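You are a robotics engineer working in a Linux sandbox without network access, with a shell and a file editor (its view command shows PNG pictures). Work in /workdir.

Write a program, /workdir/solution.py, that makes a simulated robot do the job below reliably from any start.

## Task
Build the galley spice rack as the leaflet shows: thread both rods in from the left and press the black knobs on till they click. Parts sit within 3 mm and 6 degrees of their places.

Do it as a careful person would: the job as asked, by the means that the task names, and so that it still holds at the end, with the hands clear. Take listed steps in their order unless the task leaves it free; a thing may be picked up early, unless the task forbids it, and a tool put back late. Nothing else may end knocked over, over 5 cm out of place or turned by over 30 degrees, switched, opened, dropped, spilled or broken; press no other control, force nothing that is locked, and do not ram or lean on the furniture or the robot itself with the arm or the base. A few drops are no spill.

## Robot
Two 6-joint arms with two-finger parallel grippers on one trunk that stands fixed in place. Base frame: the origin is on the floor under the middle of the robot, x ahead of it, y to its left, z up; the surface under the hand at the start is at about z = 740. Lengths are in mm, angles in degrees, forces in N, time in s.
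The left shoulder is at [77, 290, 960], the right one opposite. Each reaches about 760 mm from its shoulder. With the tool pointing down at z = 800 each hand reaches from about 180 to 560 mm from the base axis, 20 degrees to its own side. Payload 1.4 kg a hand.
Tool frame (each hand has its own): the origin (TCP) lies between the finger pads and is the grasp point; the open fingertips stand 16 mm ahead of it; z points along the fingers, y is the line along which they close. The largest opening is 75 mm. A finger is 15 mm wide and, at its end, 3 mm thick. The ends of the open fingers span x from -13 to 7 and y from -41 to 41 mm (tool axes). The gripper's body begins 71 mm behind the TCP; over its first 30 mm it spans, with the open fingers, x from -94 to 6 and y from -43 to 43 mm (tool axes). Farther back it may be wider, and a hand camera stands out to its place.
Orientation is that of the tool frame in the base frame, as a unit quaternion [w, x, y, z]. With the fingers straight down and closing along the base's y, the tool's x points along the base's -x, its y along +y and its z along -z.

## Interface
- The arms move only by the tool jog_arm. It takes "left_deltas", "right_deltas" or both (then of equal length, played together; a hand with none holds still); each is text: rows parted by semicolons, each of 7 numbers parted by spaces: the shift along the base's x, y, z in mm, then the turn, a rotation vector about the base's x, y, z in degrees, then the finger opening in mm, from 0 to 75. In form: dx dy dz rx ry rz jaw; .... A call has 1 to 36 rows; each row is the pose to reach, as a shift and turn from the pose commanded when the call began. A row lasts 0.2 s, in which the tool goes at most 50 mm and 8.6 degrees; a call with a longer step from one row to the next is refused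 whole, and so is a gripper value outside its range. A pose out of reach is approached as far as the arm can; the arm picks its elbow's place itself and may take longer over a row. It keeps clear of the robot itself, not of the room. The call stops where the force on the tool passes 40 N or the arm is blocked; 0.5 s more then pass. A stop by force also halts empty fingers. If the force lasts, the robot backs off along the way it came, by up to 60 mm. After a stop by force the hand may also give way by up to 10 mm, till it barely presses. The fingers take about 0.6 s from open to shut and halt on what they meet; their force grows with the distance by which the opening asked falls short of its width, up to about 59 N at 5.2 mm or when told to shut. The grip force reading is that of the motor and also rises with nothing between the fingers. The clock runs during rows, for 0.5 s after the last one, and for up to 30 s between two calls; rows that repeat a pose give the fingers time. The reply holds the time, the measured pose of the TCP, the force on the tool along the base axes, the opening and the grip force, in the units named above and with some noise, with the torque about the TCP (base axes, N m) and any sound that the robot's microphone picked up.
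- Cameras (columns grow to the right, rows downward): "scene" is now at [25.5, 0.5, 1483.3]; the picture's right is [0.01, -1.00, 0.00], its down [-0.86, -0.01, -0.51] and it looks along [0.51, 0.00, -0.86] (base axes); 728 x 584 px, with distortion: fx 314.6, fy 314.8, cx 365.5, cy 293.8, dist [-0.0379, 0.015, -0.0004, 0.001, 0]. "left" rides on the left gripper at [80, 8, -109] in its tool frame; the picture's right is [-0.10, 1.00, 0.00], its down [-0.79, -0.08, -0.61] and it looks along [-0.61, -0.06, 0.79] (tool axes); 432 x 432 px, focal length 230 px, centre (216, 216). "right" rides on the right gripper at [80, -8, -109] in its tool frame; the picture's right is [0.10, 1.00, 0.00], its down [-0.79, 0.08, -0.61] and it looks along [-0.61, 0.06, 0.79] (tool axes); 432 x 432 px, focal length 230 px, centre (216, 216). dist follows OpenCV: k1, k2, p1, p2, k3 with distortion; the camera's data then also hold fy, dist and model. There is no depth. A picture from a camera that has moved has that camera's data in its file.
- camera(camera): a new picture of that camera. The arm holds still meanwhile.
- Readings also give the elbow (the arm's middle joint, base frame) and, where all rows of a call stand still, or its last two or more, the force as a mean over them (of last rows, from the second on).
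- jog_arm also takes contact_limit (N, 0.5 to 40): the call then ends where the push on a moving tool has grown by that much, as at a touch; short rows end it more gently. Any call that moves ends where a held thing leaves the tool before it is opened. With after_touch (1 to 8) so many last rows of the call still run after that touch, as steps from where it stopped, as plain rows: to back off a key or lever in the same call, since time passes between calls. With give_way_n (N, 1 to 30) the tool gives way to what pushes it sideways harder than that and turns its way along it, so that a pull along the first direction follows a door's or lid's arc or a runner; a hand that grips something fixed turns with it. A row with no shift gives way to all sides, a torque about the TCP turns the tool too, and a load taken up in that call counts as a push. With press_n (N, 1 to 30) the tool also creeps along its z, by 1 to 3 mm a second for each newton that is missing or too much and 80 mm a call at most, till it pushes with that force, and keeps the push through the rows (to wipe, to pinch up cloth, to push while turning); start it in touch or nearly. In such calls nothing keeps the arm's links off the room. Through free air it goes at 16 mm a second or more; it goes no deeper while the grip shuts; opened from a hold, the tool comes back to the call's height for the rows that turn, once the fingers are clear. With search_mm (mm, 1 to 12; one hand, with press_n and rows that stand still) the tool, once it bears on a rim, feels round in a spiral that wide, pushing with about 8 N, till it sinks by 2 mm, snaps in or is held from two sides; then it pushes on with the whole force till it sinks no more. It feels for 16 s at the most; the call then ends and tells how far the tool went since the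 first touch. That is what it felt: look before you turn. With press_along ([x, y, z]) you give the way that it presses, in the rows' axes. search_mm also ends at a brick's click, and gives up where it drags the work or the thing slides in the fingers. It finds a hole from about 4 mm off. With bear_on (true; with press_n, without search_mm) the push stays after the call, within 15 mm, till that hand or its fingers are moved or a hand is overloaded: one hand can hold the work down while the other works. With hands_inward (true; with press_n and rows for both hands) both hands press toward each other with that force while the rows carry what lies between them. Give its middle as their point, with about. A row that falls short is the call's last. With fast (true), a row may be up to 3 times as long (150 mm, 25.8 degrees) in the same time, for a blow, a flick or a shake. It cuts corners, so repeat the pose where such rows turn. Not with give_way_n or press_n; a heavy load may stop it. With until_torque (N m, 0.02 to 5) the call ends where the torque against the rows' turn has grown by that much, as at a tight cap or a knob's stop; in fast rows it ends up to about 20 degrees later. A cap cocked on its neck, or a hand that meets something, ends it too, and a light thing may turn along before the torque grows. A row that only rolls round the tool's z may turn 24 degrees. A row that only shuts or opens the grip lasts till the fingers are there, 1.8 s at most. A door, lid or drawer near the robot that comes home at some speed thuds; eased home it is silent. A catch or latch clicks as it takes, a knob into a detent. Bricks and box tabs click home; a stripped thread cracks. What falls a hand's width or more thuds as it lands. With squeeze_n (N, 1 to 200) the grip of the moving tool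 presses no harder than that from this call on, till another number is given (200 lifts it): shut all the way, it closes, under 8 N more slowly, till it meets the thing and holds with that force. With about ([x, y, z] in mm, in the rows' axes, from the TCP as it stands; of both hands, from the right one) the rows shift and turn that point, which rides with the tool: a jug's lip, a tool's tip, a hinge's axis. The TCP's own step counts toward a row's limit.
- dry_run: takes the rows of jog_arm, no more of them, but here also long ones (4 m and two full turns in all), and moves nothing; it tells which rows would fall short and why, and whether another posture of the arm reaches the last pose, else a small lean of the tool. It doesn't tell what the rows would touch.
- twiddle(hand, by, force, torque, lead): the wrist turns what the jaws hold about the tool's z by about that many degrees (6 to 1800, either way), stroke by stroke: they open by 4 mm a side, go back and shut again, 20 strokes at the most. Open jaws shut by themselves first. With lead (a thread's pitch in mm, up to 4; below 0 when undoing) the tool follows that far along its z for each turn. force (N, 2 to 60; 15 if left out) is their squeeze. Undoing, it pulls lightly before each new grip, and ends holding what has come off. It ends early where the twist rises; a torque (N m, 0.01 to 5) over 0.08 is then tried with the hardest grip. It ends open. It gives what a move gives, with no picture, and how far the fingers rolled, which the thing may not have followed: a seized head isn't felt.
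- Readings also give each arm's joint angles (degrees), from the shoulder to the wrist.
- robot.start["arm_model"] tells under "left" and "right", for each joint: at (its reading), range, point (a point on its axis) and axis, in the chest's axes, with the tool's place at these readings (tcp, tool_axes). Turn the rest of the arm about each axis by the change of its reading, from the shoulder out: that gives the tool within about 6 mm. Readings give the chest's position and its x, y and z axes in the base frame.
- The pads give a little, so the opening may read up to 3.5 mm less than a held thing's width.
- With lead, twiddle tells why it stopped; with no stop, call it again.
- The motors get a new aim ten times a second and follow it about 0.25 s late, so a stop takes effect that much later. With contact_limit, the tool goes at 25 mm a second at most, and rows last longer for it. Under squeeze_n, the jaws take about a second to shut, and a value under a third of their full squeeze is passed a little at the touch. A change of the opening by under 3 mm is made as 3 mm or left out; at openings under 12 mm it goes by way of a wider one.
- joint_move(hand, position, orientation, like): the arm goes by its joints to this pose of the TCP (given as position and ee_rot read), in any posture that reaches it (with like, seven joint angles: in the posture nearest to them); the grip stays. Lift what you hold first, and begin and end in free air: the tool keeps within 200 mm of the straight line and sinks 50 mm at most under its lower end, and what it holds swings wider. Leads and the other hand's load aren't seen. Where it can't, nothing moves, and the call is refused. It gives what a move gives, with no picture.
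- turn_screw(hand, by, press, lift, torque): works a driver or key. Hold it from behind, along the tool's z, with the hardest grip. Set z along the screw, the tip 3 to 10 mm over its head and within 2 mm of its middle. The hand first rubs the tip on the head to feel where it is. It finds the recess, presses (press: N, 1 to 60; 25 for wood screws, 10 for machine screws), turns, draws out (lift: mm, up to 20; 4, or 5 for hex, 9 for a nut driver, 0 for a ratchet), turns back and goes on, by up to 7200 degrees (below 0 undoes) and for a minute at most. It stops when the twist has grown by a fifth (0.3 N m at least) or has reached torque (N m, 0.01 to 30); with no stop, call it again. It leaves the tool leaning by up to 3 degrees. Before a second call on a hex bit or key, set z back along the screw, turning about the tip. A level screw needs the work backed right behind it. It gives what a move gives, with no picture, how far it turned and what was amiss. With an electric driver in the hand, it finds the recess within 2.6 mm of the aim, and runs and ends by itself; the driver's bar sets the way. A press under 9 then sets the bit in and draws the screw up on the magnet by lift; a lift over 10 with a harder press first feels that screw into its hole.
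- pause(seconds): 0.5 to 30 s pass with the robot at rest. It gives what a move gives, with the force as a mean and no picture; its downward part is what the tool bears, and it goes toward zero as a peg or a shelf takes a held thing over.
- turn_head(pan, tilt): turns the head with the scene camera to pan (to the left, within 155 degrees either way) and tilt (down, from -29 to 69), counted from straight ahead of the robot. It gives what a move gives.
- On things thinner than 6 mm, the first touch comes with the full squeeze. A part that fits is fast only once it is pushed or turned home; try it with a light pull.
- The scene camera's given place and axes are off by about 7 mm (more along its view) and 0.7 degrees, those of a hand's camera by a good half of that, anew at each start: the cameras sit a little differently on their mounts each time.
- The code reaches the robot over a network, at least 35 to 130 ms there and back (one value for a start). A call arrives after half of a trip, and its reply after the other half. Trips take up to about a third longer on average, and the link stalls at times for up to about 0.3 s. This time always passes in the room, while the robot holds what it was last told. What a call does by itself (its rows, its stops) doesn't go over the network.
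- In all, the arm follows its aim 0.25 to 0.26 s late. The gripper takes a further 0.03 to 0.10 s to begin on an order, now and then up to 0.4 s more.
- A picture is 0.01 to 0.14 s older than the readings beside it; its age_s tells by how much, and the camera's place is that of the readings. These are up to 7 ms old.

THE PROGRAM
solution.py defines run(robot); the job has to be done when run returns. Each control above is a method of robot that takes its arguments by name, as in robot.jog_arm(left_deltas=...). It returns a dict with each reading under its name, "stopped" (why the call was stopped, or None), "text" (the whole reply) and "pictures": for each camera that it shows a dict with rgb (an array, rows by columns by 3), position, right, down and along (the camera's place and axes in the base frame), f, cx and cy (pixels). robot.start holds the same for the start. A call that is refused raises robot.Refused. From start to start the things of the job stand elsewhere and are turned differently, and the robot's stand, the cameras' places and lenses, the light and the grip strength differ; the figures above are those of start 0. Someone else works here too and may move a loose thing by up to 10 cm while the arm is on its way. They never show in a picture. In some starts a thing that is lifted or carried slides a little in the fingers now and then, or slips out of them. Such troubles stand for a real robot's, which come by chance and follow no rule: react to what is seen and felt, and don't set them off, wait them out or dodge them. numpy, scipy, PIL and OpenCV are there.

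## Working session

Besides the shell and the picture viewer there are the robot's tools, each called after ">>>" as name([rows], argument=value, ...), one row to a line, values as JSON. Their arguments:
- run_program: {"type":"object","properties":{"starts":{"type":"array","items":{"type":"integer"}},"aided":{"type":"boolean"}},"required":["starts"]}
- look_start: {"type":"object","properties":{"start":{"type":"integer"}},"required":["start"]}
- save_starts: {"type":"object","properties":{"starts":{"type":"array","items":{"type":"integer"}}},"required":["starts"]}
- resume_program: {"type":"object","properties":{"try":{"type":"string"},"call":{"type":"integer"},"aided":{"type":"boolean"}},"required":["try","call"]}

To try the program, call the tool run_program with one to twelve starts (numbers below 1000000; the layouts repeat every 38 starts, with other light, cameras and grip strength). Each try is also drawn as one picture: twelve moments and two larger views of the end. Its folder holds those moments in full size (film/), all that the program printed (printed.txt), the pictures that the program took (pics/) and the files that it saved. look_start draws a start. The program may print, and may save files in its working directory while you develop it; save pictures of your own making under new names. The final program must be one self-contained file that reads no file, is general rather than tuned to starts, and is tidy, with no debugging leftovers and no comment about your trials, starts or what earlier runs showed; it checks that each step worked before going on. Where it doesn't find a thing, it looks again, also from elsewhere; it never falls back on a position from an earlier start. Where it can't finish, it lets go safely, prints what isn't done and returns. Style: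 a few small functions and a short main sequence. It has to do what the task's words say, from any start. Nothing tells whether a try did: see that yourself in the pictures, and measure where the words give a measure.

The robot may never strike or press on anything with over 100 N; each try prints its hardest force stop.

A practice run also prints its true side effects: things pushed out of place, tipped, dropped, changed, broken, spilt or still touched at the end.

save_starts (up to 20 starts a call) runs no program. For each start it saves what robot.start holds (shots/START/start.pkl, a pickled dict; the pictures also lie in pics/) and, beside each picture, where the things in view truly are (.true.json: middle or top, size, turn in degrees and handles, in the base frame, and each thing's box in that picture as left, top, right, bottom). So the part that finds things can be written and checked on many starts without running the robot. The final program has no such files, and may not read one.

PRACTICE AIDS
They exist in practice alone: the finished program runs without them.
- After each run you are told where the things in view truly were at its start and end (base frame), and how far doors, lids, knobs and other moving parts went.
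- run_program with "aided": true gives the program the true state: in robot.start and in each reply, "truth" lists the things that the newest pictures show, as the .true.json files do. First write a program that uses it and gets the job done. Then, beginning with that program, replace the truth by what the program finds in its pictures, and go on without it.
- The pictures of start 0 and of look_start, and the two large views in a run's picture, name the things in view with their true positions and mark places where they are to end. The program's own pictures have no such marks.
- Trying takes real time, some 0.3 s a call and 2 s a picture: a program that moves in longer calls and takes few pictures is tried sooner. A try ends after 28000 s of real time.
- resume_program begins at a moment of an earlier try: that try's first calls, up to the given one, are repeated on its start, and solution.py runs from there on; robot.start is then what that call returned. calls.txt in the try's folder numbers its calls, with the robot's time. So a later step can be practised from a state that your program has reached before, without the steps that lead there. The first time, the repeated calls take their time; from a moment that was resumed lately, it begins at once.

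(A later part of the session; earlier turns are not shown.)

```bash
cd /workdir && cat src/a_core.py src/b_shapes.py src/c_look.py
```

```text
"""Builds the galley spice rack: base, three uprights, back board, two rods, two knobs."""
import collections
import contextlib
import functools
import itertools

import cv2
import numpy as np
from scipy.linalg import block_diag
from scipy.ndimage import minimum_filter
from scipy.spatial import ConvexHull, cKDTree
from scipy.spatial.transform import Rotation

TABLE = 740.0
EX, EY, EZ = np.eye(3)


class Trouble(Exception):
    """A step did not work out."""


class NoWay(Trouble):
    """An arm can't get to a pose."""


class Lost(Trouble):
    """A thing is not where it was thought to be."""

    def __init__(self, body):
        super().__init__(f"the {body.name} is not where it was")
        self.body = body


def require(condition, complaint):
    if not condition:
        raise Trouble(complaint)


# ---------------------------------------------------------------- poses (4 x 4, mm, degrees)

def unit(v):
    return np.asarray(v, float) / (np.linalg.norm(v, axis=-1, keepdims=True) + 1e-12)


def shift(*v):
    T = np.eye(4)
    T[:3, 3] = np.ravel(v)
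    return T


def turn(*v):
    T = np.eye(4)
    T[:3, :3] = cv2.Rodrigues(np.radians(np.ravel(v).astype(float)))[0]
    return T


def frame(x, y, z, origin):
    T = np.eye(4)
    T[:3] = np.column_stack([x, y, z, origin])
    return T


def inv(T):
    out = np.eye(4)
    out[:3, :3] = T[:3, :3].T
    out[:3, 3] = -T[:3, 3] @ T[:3, :3]
    return out


def carry(T, points):
    return np.asarray(points, float) @ T[:3, :3].T + T[:3, 3]


def rotvec(T):
    return np.degrees(Rotation.from_matrix(T[:3, :3]).as_rotvec())


def nudge(step):
    return shift(step[:3]) @ turn(step[3:])


def step_of(T):
    return np.r_[T[:3, 3], rotvec(T)]


def twists(T):
    """Shifts along and turns about the axes of a frame, as motions about the base's origin (6 x 6)."""
    R = T[:3, :3]
    return np.block([[R, np.cross(T[:3, 3], R.T).T * np.pi / 180], [np.zeros((3, 3)), R]])


def gap(A, B):
    """Shift and turn, in base axes, that lead from pose A to pose B."""
    return np.r_[B[:3, 3] - A[:3, 3], rotvec(B[:3, :3] @ A[:3, :3].T)]


def moved(T, step):
    """The pose after a shift and a turn about its own origin, both in base axes."""
    out = turn(step[3:6]) @ T
    out[:3, 3] = T[:3, 3] + step[:3]
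    return out


def heading(T):
    return np.degrees(np.arctan2(T[1, 0], T[0, 0]))


def wrap(angle):
    return (angle + 180) % 360 - 180


def standing(x, y, yaw, z=TABLE):
    return shift(x, y, z) @ turn(0, 0, yaw)


def hand_down(point, yaw=0.0, pitch=0.0, roll=0.0):
    """Tool pose with the fingers down; pitch leans them away from the camera's side."""
    return shift(point) @ turn(0, 0, yaw) @ turn(0, -pitch, 0) @ turn(roll, 0, 0) @ turn(0, 180, 0)


# ---------------------------------------------------------------- kinematics

SIDES = {"left": 1, "right": -1}
LINKS = np.array([[0, 0, 0], [20, 0, 0], [0, 0, 264], [245, 0, 60], [74, 0, 0], [0, 0, 0]], float)
AXES = np.array([EZ, EY, EY, EY, EZ, EX])
FLANGE = frame(-EZ, EY, EX, [166.3, 0, -44])
LOWEST = np.array([-120, -88, -62, -88, -88, -118])
HIGHEST = np.array([120, 118, 85, 88, 88, 118])
MASSES = np.array([0, 1.5, 1.0, 0.45, 0.4, 0.75])
CENTRES = np.array([[0, 0, 0], [0, 0, 132], [122, 0, 30], [50, 0, 20], [20, 0, 0], [80, 0, -15]])


def chain(side, q):
    """Frames of the six joints, then of the tool."""
    T, frames = shift(60, 300 * side, 960), []
    for link, axis, angle in zip(LINKS, AXES, q):
        T = T @ shift(link) @ turn(axis * angle)
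        frames.append(T)
    return frames + [T @ FLANGE]


def joints_for(side, T):
    """Joint angles for a tool pose, or None where it is beyond the arm's length."""
    wrist = T @ inv(FLANGE)
    x, y, z = wrist[:3, 3] - [60, 300 * side, 960]
    swing = np.arctan2(y, x)
    M = (turn(0, 0, -np.degrees(swing)) @ wrist)[:3, :3]
    slope = np.arctan2(-M[2, 0], M[0, 0])
    out, up = np.hypot(x, y) - 20 - 74 * np.cos(slope), z + 74 * np.sin(slope)
    span, fore = np.hypot(out, up), np.hypot(245, 60)
    if not 20 < span < 264 + fore:
        return None
    shoulder = np.arctan2(out, up) - np.arccos((264 ** 2 + span ** 2 - fore ** 2) / (528 * span))
    forearm = np.arctan2(264 * np.cos(shoulder) - up, out - 264 * np.sin(shoulder)) + np.arctan2(60, 245)
    return wrap(np.degrees([swing, shoulder, forearm - shoulder, slope - forearm,
                            np.arcsin(np.clip(M[1, 0], -1, 1)), np.arctan2(-M[1, 2], M[1, 1])]))


def weight_torques(frames):
    """What the arm's own weight puts on each joint, in N m."""
    frames = np.array(frames[:6])
    moments = np.einsum("kij,kj->ki", frames, np.c_[CENTRES, np.ones(6)])[:, :3] * MASSES[:, None]
    levers = moments[::-1].cumsum(0)[::-1] - frames[:, :3, 3] * MASSES[::-1].cumsum()[::-1, None]
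    return (np.cross(levers, -9.81e-3 * EZ) * np.einsum("kij,kj->ki", frames[:, :3, :3], AXES)).sum(1)


# ---------------------------------------------------------------- shapes of the parts

ALONG_X = frame(EY, EZ, EX, [0, 0, 0])
ALONG_Y = frame(EX, EZ, -EY, [0, 0, 0])
SLOTS = (-100, 0, 100)


def oblong(u0, u1, v0, v1):
    return [(u0, v0), (u1, v0), (u1, v1), (u0, v1)]


def ring(radius, u=0.0, v=0.0, n=24):
    a = (np.arange(n) + 0.5) * 2 * np.pi / n
    return np.c_[u + radius * np.cos(a), v + radius * np.sin(a)]


def raised(outline, level, T=np.eye(4)):
    return carry(T, np.c_[outline, np.full(len(outline), level)])


def spanned(corners):
    """Points on the lines between the corners of a block."""
    return np.vstack([np.linspace(a, b, 6)[1:-1] for a, b in itertools.combinations(corners, 2)])


class Shape:
    """Sample points on a thing's edges, and convex blocks that fill it."""

    def __init__(self, stuff, spacing=3.0):
        self.stuff, self.spacing = stuff, spacing
        self.rows, self.blocks = [], []

    def edge(self, a, b, face1, face2, smooth=False):
        length = np.linalg.norm(b - a)
        n = max(1, int(round(length / self.spacing)))
        for k in range(n):
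            self.rows.append([*(a + (b - a) * (k + 0.5) / n), *unit(b - a), *face1, *face2, length / n, smooth])

    def loft(self, low, high, axis, ends, sides):
        """The edges of a solid between two outlines (anticlockwise; clockwise for a hole)."""
        faces = unit(np.cross(np.roll(low, -1, 0) - low, high - low))
        for k, face in enumerate(faces):
            after = (k + 1) % len(faces)
            if ends[0]:
                self.edge(low[k], low[after], -axis, face)
            if ends[1]:
                self.edge(high[k], high[after], axis, face)
            if sides:
                self.edge(low[k], high[k], faces[k - 1], face, sides == "smooth")
        return self

    def prism(self, outline, lo, hi, T=np.eye(4), ends=(1, 1), sides="sharp", pieces=None):
        for piece in [outline] if pieces is None else pieces:
            self.block(np.r_[raised(piece, lo, T), raised(piece, hi, T)])
        return self.loft(raised(outline, lo, T), raised(outline, hi, T), T[:3, 2], ends, sides)

    def hole(self, outline, lo, hi, T=np.eye(4), ends=(1, 1)):
        return self.prism(outline[::-1], lo, hi, T, ends, sides=None, pieces=[])

    def block(self, corners):
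        hull = ConvexHull(corners)
        self.blocks.append((np.unique(hull.equations.round(5), axis=0), hull.points[hull.vertices]))
        return self

    def box(self, *ranges):
        return self.block(list(itertools.product(*ranges)))

    def done(self):
        rows = np.array(self.rows).reshape(-1, 14)
        self.points, self.tangents, self.face1, self.face2 = (rows[:, k:k + 3] for k in (0, 3, 6, 9))
        self.lengths, self.smooth = rows[:, 12], rows[:, 13] > 0
        self.corners = np.vstack([corners for _, corners in self.blocks])
        self.low, self.high = self.corners.min(0), self.corners.max(0)
        self.middle = (self.low + self.high) / 2
        self.probes = np.vstack([self.corners, self.points[::3]] + [spanned(c) for _, c in self.blocks if not self.rows])
        return self


def base_shape():
    """x along it, y toward its back, origin under its middle."""
    shape = Shape("wood").prism(oblong(-118, 118, -44, 44), 0, 18)
    for x in SLOTS:
        shape.hole(oblong(x - 4.5, x + 4.5, -26, 14), 0, 18, ends=(0, 1))
    return shape.done()


def upright_shape():
    """Axes as the base's, origin at the height of its shoulders."""
    front = [(24.2, 82), (23, 85), (-29, 85), (-41, 73)]
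    back = [(41, 0), (41, 85), (33, 85), (31.8, 82)]
    outline = [(-41, 0), (-26, 0), (-26, -16), (14, -16), (14, 0), *back, (31.8, 45), (24.2, 45), *front]
    pieces = [[(-41, 0), (24.2, 0), *front], oblong(0, 41, 0, 45), [(31.8, 0), *back], oblong(-26, 14, -16, 5)]
    shape = Shape("wood").prism(outline, -4.5, 4.5, ALONG_X, pieces=pieces)
    for z in (28, 60):
        shape.hole(ring(5.5, -28, z, 16), -4.5, 4.5, ALONG_X)
    return shape.done()


def board_shape():
    notch = [(-7.1, 0), (-5.1, 4), (-5.1, 45), (5.1, 45), (5.1, 4), (7.1, 0)]
    outline = [(-118, 0), *[(x + u, v) for x in SLOTS for u, v in notch], (118, 0), (118, 85), (-118, 85)]
    tabs = [(-118, -105.1), (-94.9, -5.1), (5.1, 94.9), (105.1, 118)]
    pieces = [oblong(-118, 118, 45, 85)] + [oblong(a, b, 0, 85) for a, b in tabs]
    return Shape("wood").prism(outline, -3.5, 3.5, ALONG_Y, pieces=pieces).done()


def rod_shape():
    """x from the head to the tip, origin in its middle."""
    shape = Shape("steel").prism(ring(9), -113.5, -108.5, ALONG_X, sides="smooth")
    shape.prism(ring(4.8), -108.5, 102, ALONG_X, ends=(0, 1), sides="smooth")
    shape.prism(ring(2.8), 102, 111, ALONG_X, ends=(0, 0), sides="smooth")
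    return shape.prism(ring(1.5, n=12), 111, 113.5, ALONG_X, ends=(0, 1), sides=None).done()


def knob_shape():
    """x out of its bore, origin in its middle."""
    shape = Shape("black", 2.0).prism(ring(10.1, n=8), -10, 10, ALONG_X)
    return shape.hole(ring(3.2, n=12), -10, 10, ALONG_X, ends=(0, 1)).done()


def grooved(shape, half, height, grooves, floor, lo, hi):
    """Adds a bar along x with grooves (from y, to y) in its top."""
    top = [p for a, b in grooves[::-1] for p in ((b, height), (b, floor), (a, floor), (a, height))]
    walls = np.reshape([-half, *np.ravel(grooves), half], (-1, 2))
    pieces = [oblong(-half, half, 0, floor)] + [oblong(a, b, 0, height) for a, b in walls]
    return shape.prism([(-half, 0), (half, 0), (half, height), *top, (-half, height)], lo, hi, ALONG_X, pieces=pieces)


def rest_shape():
    shape = Shape("wood").prism(oblong(-15, 15, 0, 6), -65, 65, ALONG_X, ends=(0, 0))
    for x in (-70, 70):
        grooved(shape, 40, 22, [(-30, -18), (18, 30)], 16, x - 5, x + 5)
    return shape.done()


FINGER = [(-64, -60, 28), (-50, -48, 23.8), (-11, -25.8, 7.6), (16, -6.8, 2.8)]


@functools.lru_cache(None)
def gripper_shape(opening):
    """In tool axes. FINGER lists sections of a finger: z, x of its back edge, thickness."""
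    shape = Shape("black", 2.0)
    for side in (-1, 1):
        cuts = [raised(oblong(x, 6.8, *sorted([side * opening / 2, side * (opening / 2 + t)])), z) for z, x, t in FINGER]
        for low, high in zip(cuts, cuts[1:]):
            shape.block(np.r_[low, high])
        shape.loft(cuts[2], cuts[3], EZ, (0, 1), "sharp")
    half = max(48, opening / 2 + 30)
    return shape.box((-94, 9), (-half, half), (-101, -62)).box((-80, 5), (-38, 38), (-200, -101)).done()


BASE, UPRIGHT, BOARD, ROD, KNOB = base_shape(), upright_shape(), board_shape(), rod_shape(), knob_shape()
UPRIGHT_HOLDER = Shape("wood").prism(oblong(-75, 75, -30, 30), 0, 23).done()
BOARD_HOLDER = grooved(Shape("wood"), 25, 24, [(-4.5, 4.5)], 6, -80, 80).done()
ROD_REST = rest_shape()
CAMERA = Shape("black").box((-25, 25), (-25, 60), (-32, 4)).done()
WRIST = Shape("black").box((-35, 105), (-38, 38), (-38, 45)).box((38, 110), (-35, 35), (0, 102)).done()
FOREARM = Shape("black").box((0, 250), (-38, 38), (10, 95)).done()


# ---------------------------------------------------------------- pictures

def pick(image, uv):
    """Values of an image at points (..., 2), between pixels too."""
    flat = uv.reshape(-1, 2).astype(np.float32)
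    flat = np.vstack([flat, np.zeros((-len(flat) % 256, 2), np.float32)]).reshape(-1, 256, 2)
    values = cv2.remap(image, flat, None, cv2.INTER_LINEAR, borderMode=cv2.BORDER_REPLICATE)
    return values.reshape(-1, *image.shape[2:])[:uv[..., 0].size].reshape(*uv.shape[:-1], *image.shape[2:])


def blurred(image, sigma):
    return cv2.GaussianBlur(image, (0, 0), sigma)


def slopes(image):
    return [cv2.Sobel(image, cv2.CV_32F, dx, 1 - dx, scale=0.125) for dx in (1, 0)]


def table_tint(rgb):
    """The colour of the bench, which is the commonest one in a picture from above."""
    pixels = blurred(rgb[:190].astype(np.float32), 2).reshape(-1, 3) + 1
    pixels = pixels[pixels.mean(1) > np.percentile(pixels.mean(1), 25)]
    hues = np.log(pixels[:, [0, 2]] / pixels[:, [1]])
    counts, a, b = np.histogram2d(*hues.T, 60, [[-0.6, 0.6]] * 2)
    i, j = np.unravel_index(blurred(counts, 1.5).argmax(), counts.shape)
    tint = np.median(pixels[np.abs(hues - [a[i] + 0.01, b[j] + 0.01]).max(1) < 0.04], 0)
    return tint / tint.mean()


class Picture:
    """A hand camera's picture with maps of wood, of black things and of edges."""

    def __init__(self, shot, tint):
        self.f, self.centre = shot["f"], np.array([shot["cx"], shot["cy"]]) - 0.5
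        self.rgb = (shot["rgb"] / tint).astype(np.float32)
        self.size = np.array(self.rgb.shape[1::-1])
        r, g, b = cv2.split(blurred(self.rgb, 0.7))
        self.light = (r + g + b) / 3
        warmth = (r - b) / np.minimum(r + b + 12, 170)
        wood = np.clip((warmth - 0.12) / 0.1, 0, 1)
        level = np.percentile(self.light[:200], 65)
        black = np.clip((0.66 - self.light / level) / 0.2, 0, 1) * np.clip((0.23 - (r - b) / (r + b + 60)) / 0.1, 0, 1)
        self.stuff = {"wood": wood, "black": black, "steel": 1 - wood}
        self.tone = {**self.stuff, "black": -2.5 * np.log(self.light + 12)}
        self.maps = {}

    def project(self, camera, points):
        local = (points - camera[:3, 3]) @ camera[:3, :3]
        return self.centre + self.f * local[..., :2] / np.maximum(local[..., 2:], 1)

    def rays(self, camera, uv):
        return np.c_[(uv - self.centre) / self.f, np.ones(len(uv))] @ camera[:3, :3].T

    def edge_map(self, stuff, sigma):
        """Per pixel: the way out of that stuff (2 values) and the lie of edges (2 values)."""
        if (stuff, sigma) not in self.maps:
            gx, gy = slopes(blurred(self.rgb, 0.7))
            a, b = (gx * gx - gy * gy).mean(2), (2 * gx * gy).mean(2)
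            strength = np.hypot(a, b) + (0.035 * (self.light + 20)) ** 2
            lie = [blurred(c / strength, sigma) * np.hypot(sigma, 1.2) * 0.7 for c in (a, b)]
            out = [-c * np.hypot(sigma, 0.6) * 2.5 for c in slopes(blurred(self.stuff[stuff], sigma))]
            self.maps[stuff, sigma] = cv2.merge(out + lie)
        return self.maps[stuff, sigma]

    def merit(self, stuff, sigma, uv, normal, bare):
        """How well points lie on edges; bare ones should also part the stuff from something else."""
        m = pick(self.edge_map(stuff, sigma), uv)
        nx, ny = normal[..., 0], normal[..., 1]
        lie = np.clip(m[..., 2] * (nx * nx - ny * ny) + m[..., 3] * 2 * nx * ny, -0.3, 1)
        out = np.clip(m[..., 0] * nx + m[..., 1] * ny, -0.5, 1)
        inside = ((uv > 0) & (uv < self.size - 1)).all(-1)
        return inside * np.where(bare, 0.7 * out + 0.3 * lie, 0.5 * lie)

    def find_edges(self, stuff, uv, normal, outline, bare, spread):
        """For each point the offset along its normal to the likeliest edge, and that edge's worth."""
        reach = np.ceil(3 * spread + 2.5)
        steps = np.arange(-reach, reach + 0.1, 0.5)
        at = uv[:, None] + steps[:, None] * normal[:, None]
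        along = normal[:, None, ::-1] * [1, -1]
        colour = sum(pick(self.rgb, at + k * along) for k in (-1, 0, 1)) / 3
        colour = (colour[:, :-2] + 2 * colour[:, 1:-1] + colour[:, 2:]) / 4
        slope = np.linalg.norm(colour[:, 2:] - colour[:, :-2], axis=2) / np.sqrt(3)
        steps = steps[2:-2]
        made, tone = (np.pad(pick(image[stuff], at), ((0, 0), (1, 1)), "edge") for image in (self.stuff, self.tone))
        before, after = made[:, :-6], made[:, 6:]
        worth = np.tanh(slope / (colour[:, 1:-1].mean(2) + 20) / 0.07)
        worth *= np.where(outline[:, None], before, np.minimum(before, after) if stuff == "wood" else 1)
        worth *= np.where(bare[:, None], 0.25 + 0.75 * np.clip(tone[:, :-6] - tone[:, 6:], 0, 1), 1)
        peak = (slope[:, 1:-1] >= slope[:, :-2]) & (slope[:, 1:-1] > slope[:, 2:])
        score = peak * worth[:, 1:-1] * np.sqrt(slope[:, 1:-1]) * np.exp(-0.5 * (steps[1:-1] / spread) ** 2)
        i, k = np.arange(len(uv)), score.argmax(1) + 1
        a, b, c = slope[i, k - 1], slope[i, k], slope[i, k + 1]
        offset = steps[k] + 0.25 * (c - a) / np.maximum(2 * b - a - c, 1e-6)
        return np.where(score.max(1) > 0, offset, 0), worth[i, k] * (score.max(1) > 1e-3)


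def crossing(eye, targets, planes, margin):
    """Where the lines from the eye (0) to the targets (1) enter and leave a convex block."""
    start = planes[:, :3] @ eye + planes[:, 3] - margin
    rate = (targets - eye) @ planes[:, :3].T
    t = -start / np.where(np.abs(rate) < 1e-9, 1e-9, rate)
    return np.where(rate <= -1e-9, t, 0).max(1), np.where(rate > -1e-9, t, np.inf).min(1)


def obstructed(eye, targets, placed, beyond=False):
    """Which targets have one of the placed shapes before them (or anywhere on their ray)."""
    hit = np.zeros(len(targets), bool)
    for shape, T, margin in placed:
        back = inv(T)
        local_eye, local = carry(back, eye), carry(back, targets)
        bounds = np.r_[np.c_[np.eye(3), -shape.high], np.c_[-np.eye(3), shape.low]]
        first, last = crossing(local_eye, local, bounds, margin)
        near = np.flatnonzero((first < last) & ~hit & (beyond | (first < 1)))
        for planes, _ in shape.blocks if len(near) else []:
            first, last = crossing(local_eye, local[near], planes, margin)
            hit[near] |= (first < last) & (beyond | (first < 1))
    return hit


class Edges:
    """The edge points of one placed shape that a camera should see."""

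    def __init__(self, picture, camera, shape, T, placed):
        eye = camera[:3, 3]
        sight = carry(inv(T), eye) - shape.points
        front1, front2 = ((face * sight).sum(1) > 0 for face in (shape.face1, shape.face2))
        points = carry(T, shape.points)
        uv = picture.project(camera, points)
        keep = np.where(shape.smooth, front1 != front2, front1 | front2)
        keep &= ((uv > 3) & (uv < picture.size - 4)).all(1) & ((points - eye) @ camera[:3, 2] > 30)
        keep[keep] = ~obstructed(eye, points[keep], placed)
        points, uv, self.outline = points[keep], uv[keep], (front1 != front2)[keep]
        self.points, self.index = points, np.flatnonzero(keep)
        along = picture.project(camera, points + shape.tangents[keep] @ T[:3, :3].T * 0.1) - uv
        span = np.linalg.norm(along, axis=1) + 1e-9
        normal = along[:, ::-1] * [1, -1] / span[:, None]
        outward = picture.project(camera, points + (shape.face1 + shape.face2)[keep] @ T[:3, :3].T * 0.1) - uv
        self.normal = normal * np.where((normal * outward).sum(1) < 0, -1, 1)[:, None]
        self.weight = np.minimum(span * 10 * shape.lengths[keep] / 4, 1)
        alike = [p for p in placed if p[0].stuff == shape.stuff]
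        beside = eye + picture.rays(camera, uv + 2.5 * self.normal)
        self.bare = self.outline & ~obstructed(eye, beside, alike, beyond=True)
        if shape.stuff == "steel":
            self.bare = self.outline & obstructed(eye, beside, [p for p in placed if p[0].stuff == "wood"], True)
        self.crowded = np.zeros(len(uv), bool)
        if len(uv) > 1:
            i, j = cKDTree(uv).query_pairs(4.0, output_type="ndarray").T
            apart = np.abs(((uv[i] - uv[j]) * self.normal[i]).sum(1))
            close = (np.abs((self.normal[i] * self.normal[j]).sum(1)) > 0.96) & (apart < 2.5)
            close &= np.abs(((shape.tangents[keep] @ T[:3, :3].T)[i] * unit(points[i] - points[j])).sum(1)) < 0.95
            self.crowded[i[close]] = self.crowded[j[close]] = True
        self.weight = self.weight * np.where(self.crowded, np.where(self.outline, 0.25, 0.02), 1)


def image_motion(picture, camera, points):
    """How the points move in the picture (n, 2, 6) with a shift and a turn about the base's origin."""
    local = (points - camera[:3, 3]) @ camera[:3, :3]
    depth = local[:, 2, None, None]
    g = picture.f * (camera[:3, :2].T[None] - local[:, :2, None] / depth * camera[:3, 2]) / depth
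    return np.concatenate([g, np.cross(points[:, None], g) * np.pi / 180], 2)
```

```bash
cd /workdir && cat src/d_belief.py src/e_match.py src/f_world.py
```

```text
# ---------------------------------------------------------------- what is known, and how well

class Belief:
    """A Kalman filter over the arms' errors and the places of all things."""

    def __init__(self):
        self.P, self.members = np.zeros((0, 0)), []

    def enlist(self, member, sigma):
        member.slot = slice(len(self.P), len(self.P) + len(sigma))
        self.P = block_diag(self.P, np.diag(np.square(sigma)))
        self.members.append(member)

    def between(self, a, b):
        """How b moves against a (None: the room), in b's axes, with each error."""
        return np.linalg.solve(twists(b.pose), b.motion() - (a.motion() if a else 0))

    def spread(self, a, b):
        J = self.between(a, b)
        return J @ self.P @ J.T

    def fuse(self, a, b, seen, information):
        """Takes in that b was seen at this pose in a's frame."""
        total = np.zeros(len(self.P))
        for _ in range(3):
            J = self.between(a, b)
            miss = step_of(inv(b.pose) @ (a.pose if a else np.eye(4)) @ seen)
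            gain = self.P @ J.T @ np.linalg.solve(np.eye(6) + information @ J @ self.P @ J.T, information)
            step = gain @ (miss + J @ total) - total
            total += step
            for member in self.members:
                member.correct(step[member.slot])
        self.P = self.P - gain @ J @ self.P
        self.P = (self.P + self.P.T) / 2

    def fade(self, slot, keep, noise):
        """Keeps a share of what is known about some errors and adds new noise (a covariance) to them."""
        self.P[slot] *= keep
        self.P[:, slot] *= keep
        self.P[slot, slot] += noise


class Body:
    """A rigid thing that lies in the room or rides on another body or on a hand."""

    def __init__(self, belief, name, shape, local, sigma, parent=None):
        self.belief, self.name, self.shape = belief, name, shape
        self.local, self.parent = local, parent
        self.found = False
        belief.enlist(self, sigma)

    @property
    def located(self):
        return self.parent.located if self.parent else self.found

    @property
    def pose(self):
        return self.parent.pose @ self.local if self.parent else self.local

    @property
    def lead(self):
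        """What it stands on that lies in the room."""
        return self.parent.lead if isinstance(self.parent, Body) else self

    @property
    def middle(self):
        return carry(self.pose, self.shape.middle)

    def motion(self):
        J = self.parent.motion() if self.parent else np.zeros((6, len(self.belief.P)))
        J[:, self.slot] = twists(self.pose)
        return J

    def correct(self, step):
        self.local = self.local @ nudge(step)

    def rides_on(self, other):
        return self is other or (self.parent is not None and self.parent.rides_on(other))

    def attach(self, parent):
        """Stays where it is but moves with this parent from now on."""
        change = np.eye(len(self.belief.P))
        change[self.slot] = self.belief.between(parent, self)
        self.belief.P = change @ self.belief.P @ change.T
        self.local, self.parent = inv(parent.pose) @ self.pose if parent else self.pose, parent

    def loosen(self, sigma, axes=np.eye(4), keep=1.0):
        """Allows for shifts along and turns about the axes of a frame that is given in the body's own."""
        A = twists(axes) * sigma
        self.belief.fade(self.slot, keep, A @ A.T)

    def put(self, local, sigma, parent=None, axes=np.eye(4)):
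        self.local, self.parent = local, parent
        self.loosen(sigma, axes, keep=0)


JOINT_DOUBT = np.r_[[2, 2, 2, 3, 2, 3.5], [6, 4, 3, 0.4, 1, 0], [0, 0.05, 0.15, 0.3, 0.3, 0.3]]
SLOP = np.array([0.4, 0.4, 0.4, 0.1, 0.1, 0.1])


class Linkage:
    """An arm's true pose from its motors' angles, with errors that the pictures bring to light:
    the joints' zeros, the arm's footing, the joints' give under weight and a little slop."""

    located = True

    def __init__(self, belief, side):
        self.belief, self.side = belief, side
        self.errors, self.q = np.zeros(24), np.zeros(6)
        self.shoulder = shift(60, 300 * side, 920)
        belief.enlist(self, np.r_[JOINT_DOUBT, SLOP])
        self.correct(0)

    def correct(self, step):
        self.errors = self.errors + step
        self.zeros, footing, self.give, slop = self.errors.reshape(4, 6)
        self.footing, self.slop = self.shoulder @ nudge(footing) @ inv(self.shoulder), nudge(slop)
        self.torques = weight_torques(chain(self.side, self.q + self.zeros))
        self.frames = self.footing @ chain(self.side, self.q + self.zeros + self.give * self.torques)
        self.pose = self.frames[-1] @ self.slop

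    def rides_on(self, other):
        return self is other

    def turn_to(self, q):
        keep = np.exp(-np.abs(q - self.q).max() / 25)
        self.belief.fade(slice(self.slot.stop - 6, self.slot.stop), keep, np.diag(SLOP ** 2) * (1 - keep ** 2))
        self.q = q
        self.correct(np.r_[np.zeros(18), self.errors[18:] * (keep - 1)])

    def joint_twists(self):
        return np.array([twists(F)[:, 3:] @ axis for F, axis in zip(self.frames, AXES)]).T

    def joint_levers(self, point):
        """How far a point that rides on the tool moves with a degree of each joint (6 x 3)."""
        joints = self.joint_twists()
        return joints[:3].T + np.cross(joints[3:].T, point) * np.pi / 180

    def motion(self):
        J, joints = np.zeros((6, len(self.belief.P))), self.joint_twists()
        J[:, self.slot] = np.c_[joints, twists(self.shoulder), joints * self.torques, twists(self.pose)]
        return J

    def motors(self, T, exact=True):
        """The motors' angles that bring the tool to a true pose, or None."""
        q = joints_for(self.side, inv(self.footing) @ T @ inv(self.slop))
        if q is not None:
            return q - self.zeros - self.give * (weight_torques(chain(self.side, q)) if exact else self.torques)

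    def leeway(self, T):
        """Degrees left to the nearest joint limit or to the stretched elbow; below 0 is out of reach."""
        q = self.motors(T, exact=False)
        return -99.0 if q is None else min((q - LOWEST).min(), (HIGHEST - q).min())


# ---------------------------------------------------------------- matching shapes to a picture

OUTLINE_BIAS = {"wood": -0.19, "black": -0.3, "steel": 0.0}
RANDOM = np.random.default_rng(0)


class View:
    """The edge points of a rigid group of shapes as a camera should see them, and how they move with it."""

    def __init__(self, picture, camera, T, group, others):
        self.picture, self.camera, self.T, self.stuff = picture, camera, T, group[0][0].stuff
        placed = [(shape, T @ local, -0.3) for shape, local in group]
        parts = [Edges(picture, camera, shape, pose, placed + others) for shape, pose, _ in placed
                 if shape.stuff == self.stuff]
        self.points, self.normal, self.weight, self.outline, self.bare = (
            np.concatenate([getattr(part, key) for part in parts])
            for key in ("points", "normal", "weight", "outline", "bare"))
        self.uv = picture.project(camera, self.points)
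        self.motion = image_motion(picture, camera, self.points) @ twists(T)
        self.across = np.einsum("ni,nij->nj", self.normal, self.motion)
        self.amount = self.weight.sum()

    def blur(self, spread):
        """By how many pixels each point may be off its edge."""
        return np.sqrt(np.einsum("ni,ij,nj->n", self.across, spread, self.across).clip(0))

    def sample(self, n):
        return np.searchsorted(self.weight.cumsum(), (np.arange(n) + 0.5) / n * self.amount)

    def rough_step(self, spread, start):
        """Tries many poses round the start, ever nearer together, and gives the step to the best."""
        k = self.sample(160)
        size, precision = np.percentile(self.blur(spread)[k], 80), np.linalg.pinv(spread, 1e-10)
        mean, scatter = -start, spread * 1.5
        for sigma, n in [stage for stage in ((5, 3000), (3, 1200), (2, 500)) if stage[0] < size + 1] + [(1.2, 400)]:
            steps = RANDOM.multivariate_normal(mean, scatter, n, check_valid="ignore")
            uv = self.uv[k] + np.moveaxis(self.motion[k] @ steps.T, 2, 0)
            score = self.picture.merit(self.stuff, sigma, uv, self.normal[k], self.bare[k]).mean(1)
            score -= 0.006 * np.einsum("ni,ij,nj->n", steps + start, precision, steps + start)
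            best = steps[np.argsort(-score)[:15]]
            mean, scatter = best[:4].mean(0), np.cov(best.T) * 0.7 + scatter * 0.02
        return mean

    def fine_step(self, spread, start, reaches):
        """Least squares on the nearest edges: the step, its information and the share of edges found."""
        step = np.zeros(6)
        for reach in reaches:
            uv = self.uv + self.motion @ step + self.normal * (self.outline * OUTLINE_BIAS[self.stuff])[:, None]
            miss, worth = self.picture.find_edges(self.stuff, uv, self.normal, self.outline, self.bare, reach)
            weight = self.weight * worth / (1 + (2 * miss / reach) ** 2)
            information = self.across.T @ (self.across * weight[:, None]) * 2
            pull = self.across.T @ (weight * miss) * 2 + information @ (start + step)
            step = np.linalg.solve(np.eye(6) + spread @ information, spread @ pull) - start
        found = worth * np.exp(-0.5 * (miss / 0.7) ** 2)
        return step, information, np.average(found, weights=self.weight * np.where(self.outline, 1, 0.4))


def match(picture, camera, T, group, others, spread):
    """Fits a group near pose T. Gives pose, information, quality and amount of edges; None if not in view."""
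    pose = T
    for stage in range(3):
        view, start = View(picture, camera, pose, group, others), step_of(inv(T) @ pose)
        if view.amount < 6:
            return None
        if stage == 0:
            blur = np.percentile(view.blur(spread)[view.sample(50)], 80)
        if blur > (0.8, 5, np.inf)[stage]:
            step = view.rough_step(spread if stage == 0 else spread * 0.1, start * 0)
        else:
            step, information, quality = view.fine_step(spread, start, (2, 1.5, 1.2) if blur > 0.8 else (1.2, 1, 1))
        pose = pose @ nudge(step)
    return pose, information, quality, view.amount


def floored(information, sigma):
    """The information that is left when errors of this size lie on top of what was measured."""
    return np.linalg.solve(np.eye(6) + information * np.square(sigma), information)


# ---------------------------------------------------------------- the things on the bench

GOOD_MATCH = {"wood": 0.45, "black": 0.45, "steel": 0.3}
FLOOR = np.array([0.15, 0.15, 0.15, 0.1, 0.1, 0.1])
NUDGED = np.array([6, 6, 0, 0, 0, 3])
SLIPPED = np.array([2.5, 0, 2.5, 0, 3, 0])
ON_BENCH = np.array([40, 40, 0.1, 0.05, 0.05, 25])


def level_axes(pose, point):
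    """The room's axes at a point of a body, in the body's frame."""
    return inv(pose) @ shift(carry(pose, point))


class World(Belief):
    def __init__(self):
        super().__init__()
        self.bodies, self.fixtures, self.screens = [], [], []

    def add(self, name, shape, local=np.eye(4), sigma=np.zeros(6), parent=None):
        self.bodies.append(Body(self, name, shape, local, sigma, parent))
        return self.bodies[-1]

    def known(self):
        return [body for body in self.bodies if body.located]

    def family(self, lead):
        return [body for body in self.bodies if body.rides_on(lead)]

    def scene(self, group):
        """The group's shapes relative to its first body, and all the other shapes as they stand."""
        return ([(body.shape, inv(group[0].pose) @ body.pose) for body in group],
                [(body.shape, body.pose, 1.5 if body.name == "gripper" else -0.3)
                 for body in self.known() if body not in group] + [(*placed, 0) for placed in self.screens])

    def find_near(self, picture, camera, group, widening=0):
        """Matches a group round the place where it is expected."""
        lead = group[0]
        return match(picture, camera.pose, lead.pose, *self.scene(group), self.spread(camera, lead) * 2 + widening)

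    def check(self, picture, camera, group, floor):
        """Takes in a group's match. True if it is there, False if not, None if it can't be seen."""
        lead, fit = group[0], self.find_near(picture, camera, group)
        if fit is None:
            return None
        pose, information, quality, amount = fit
        LOG.append((lead.name, len(group), quality, amount, step_of(inv(lead.pose) @ pose)))
        if quality < GOOD_MATCH[lead.shape.stuff]:
            return False
        self.fuse(camera, lead, inv(camera.pose) @ pose, floored(information, floor))
        return True

    def notice_nudge(self, picture, camera, group):
        """Allows for a small shift on the bench if the group matches clearly better that way."""
        lead, still = group[0], self.find_near(picture, camera, group)
        if still and still[3] > 12 and still[2] < 0.72:
            axes = level_axes(lead.pose, lead.shape.middle)
            A = twists(axes) * NUDGED
            nudged = self.find_near(picture, camera, group, A @ A.T)
            if nudged and nudged[2] > max(still[2] + 0.08, 0.55):
                LOG.append(('say', 'nudged', 0, 999, lead.name, still[2], nudged[2], step_of(inv(lead.pose) @ nudged[0])))
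                lead.loosen(NUDGED, axes)
                self.fuse(camera, lead, inv(camera.pose) @ nudged[0], floored(nudged[1], FLOOR * 8))

    def observe(self, picture, camera, bodies):
        """Brings the belief up to date with a picture, beginning with what shows best."""
        views = {body: View(picture, camera.pose, body.pose, *self.scene([body])) for body in bodies}
        shown = sorted((body for body in bodies if views[body].amount > 6), key=lambda body: -views[body].amount)
        for body in shown:
            group = [body] + [b for b in self.family(body) if b is not body]
            if body.parent is None:
                self.notice_nudge(picture, camera, group)
            if len(group) > 1 and np.median(views[body].blur(self.spread(camera, body))) > 1.5:
                self.check(picture, camera, group, FLOOR * 8)
        seen = {body: self.check(picture, camera, [body], FLOOR) for body in shown}
        for lead in bodies:
            votes = [(1 if seen[body] else -1) * views[body].amount for body in shown if body.rides_on(lead)]
            if votes:
                seen[lead] = seen.get(lead) or sum(votes) > 0
        return seen

    def guesses(self, picture, camera, group, rest, yaws, area):
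        """Scored poses for a group that rests like this, at the spots where the picture shows its stuff."""
        shapes, others = self.scene(group)
        stuff, eye, middle = shapes[0][0].stuff, camera[:3, 3], carry(rest, shapes[0][0].middle)
        uv = np.argwhere(blurred(picture.stuff[stuff], 2.5)[::2, ::2] > 0.3)[:, ::-1] * 2.0
        rays = picture.rays(camera, uv)
        rays = rays[rays[:, 2] < -0.3]
        spots = np.unique(np.round((eye + rays * (middle[2] - eye[2]) / rays[:, 2:])[:, :2] / 5), axis=0) * 5
        spots = np.c_[spots, np.full(len(spots), middle[2])][area(spots)]
        spots = spots[~obstructed(eye, spots, others)]
        cells = np.round(spots / 110)
        for cell, yaw in itertools.product(np.unique(cells, axis=0), yaws):
            near = spots[(cells == cell).all(1)]
            pose = shift(near.mean(0)) @ turn(0, 0, yaw) @ shift(-middle) @ rest
            view = View(picture, camera, pose, shapes, [])
            if view.amount > 6:
                k = view.sample(100)
                uv = picture.project(camera, view.points[k] + (near - near.mean(0))[:, None])
                score = picture.merit(stuff, 2.5, uv, view.normal[k], view.bare[k]).mean(1)
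                yield score.max(), shift(near[score.argmax()] - near.mean(0)) @ pose

    def shows(self, picture, camera, points):
        """Whether most of the points are in the picture and not behind a gripper."""
        uv = picture.project(camera.pose, points)
        grippers = [(body.shape, body.pose, 0) for body in self.bodies if body.name == "gripper"]
        return np.mean(((uv > 0) & (uv < picture.size)).all(1) & ~obstructed(camera.pose[:3, 3], points, grippers)) > 0.7

    def search(self, picture, camera, lead, rests, yaws, area):
        """Looks for a body (with what rides on it) all over an area of the bench."""
        group = [lead] + [body for body in self.family(lead) if body is not lead]
        guesses = [g for rest in rests for g in self.guesses(picture, camera.pose, group, rest, yaws, area)]
        fits = []
        for _, pose in sorted(guesses, key=lambda g: -g[0])[:8]:
            if not self.shows(picture, camera, carry(pose, lead.shape.corners)):
                continue
            lead.put(pose, ON_BENCH, axes=level_axes(pose, lead.shape.middle))
            sight = unit(lead.middle - camera.pose[:3, 3])
            rough = block_diag((np.eye(3) - np.outer(sight, sight)) / 4 ** 2, np.diag([0, 0, 1 / 7 ** 2]))
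            A = np.linalg.inv(twists(level_axes(pose, lead.shape.middle)))
            spread = np.linalg.inv(np.linalg.inv(self.spread(camera, lead)) + A.T @ rough @ A)
            fit = match(picture, camera.pose, pose, *self.scene(group), spread)
            if fit:
                fits.append((fit[2] * fit[3] / (fit[3] + 10), pose, fit))
        LOG.append(('search', lead.name, [(round(f[0], 2), round(f[2][2], 2), round(f[2][3])) for f in fits]))
        _, pose, fit = max(fits, key=lambda f: f[0], default=(0, None, None))
        lead.found = fit is not None and fit[2] > GOOD_MATCH[lead.shape.stuff] + 0.1
        if lead.found:
            lead.put(pose, ON_BENCH, axes=level_axes(pose, lead.shape.middle))
            self.fuse(camera, lead, inv(camera.pose) @ fit[0], floored(fit[1], FLOOR * 8))
        return lead.found
LOG = []
```

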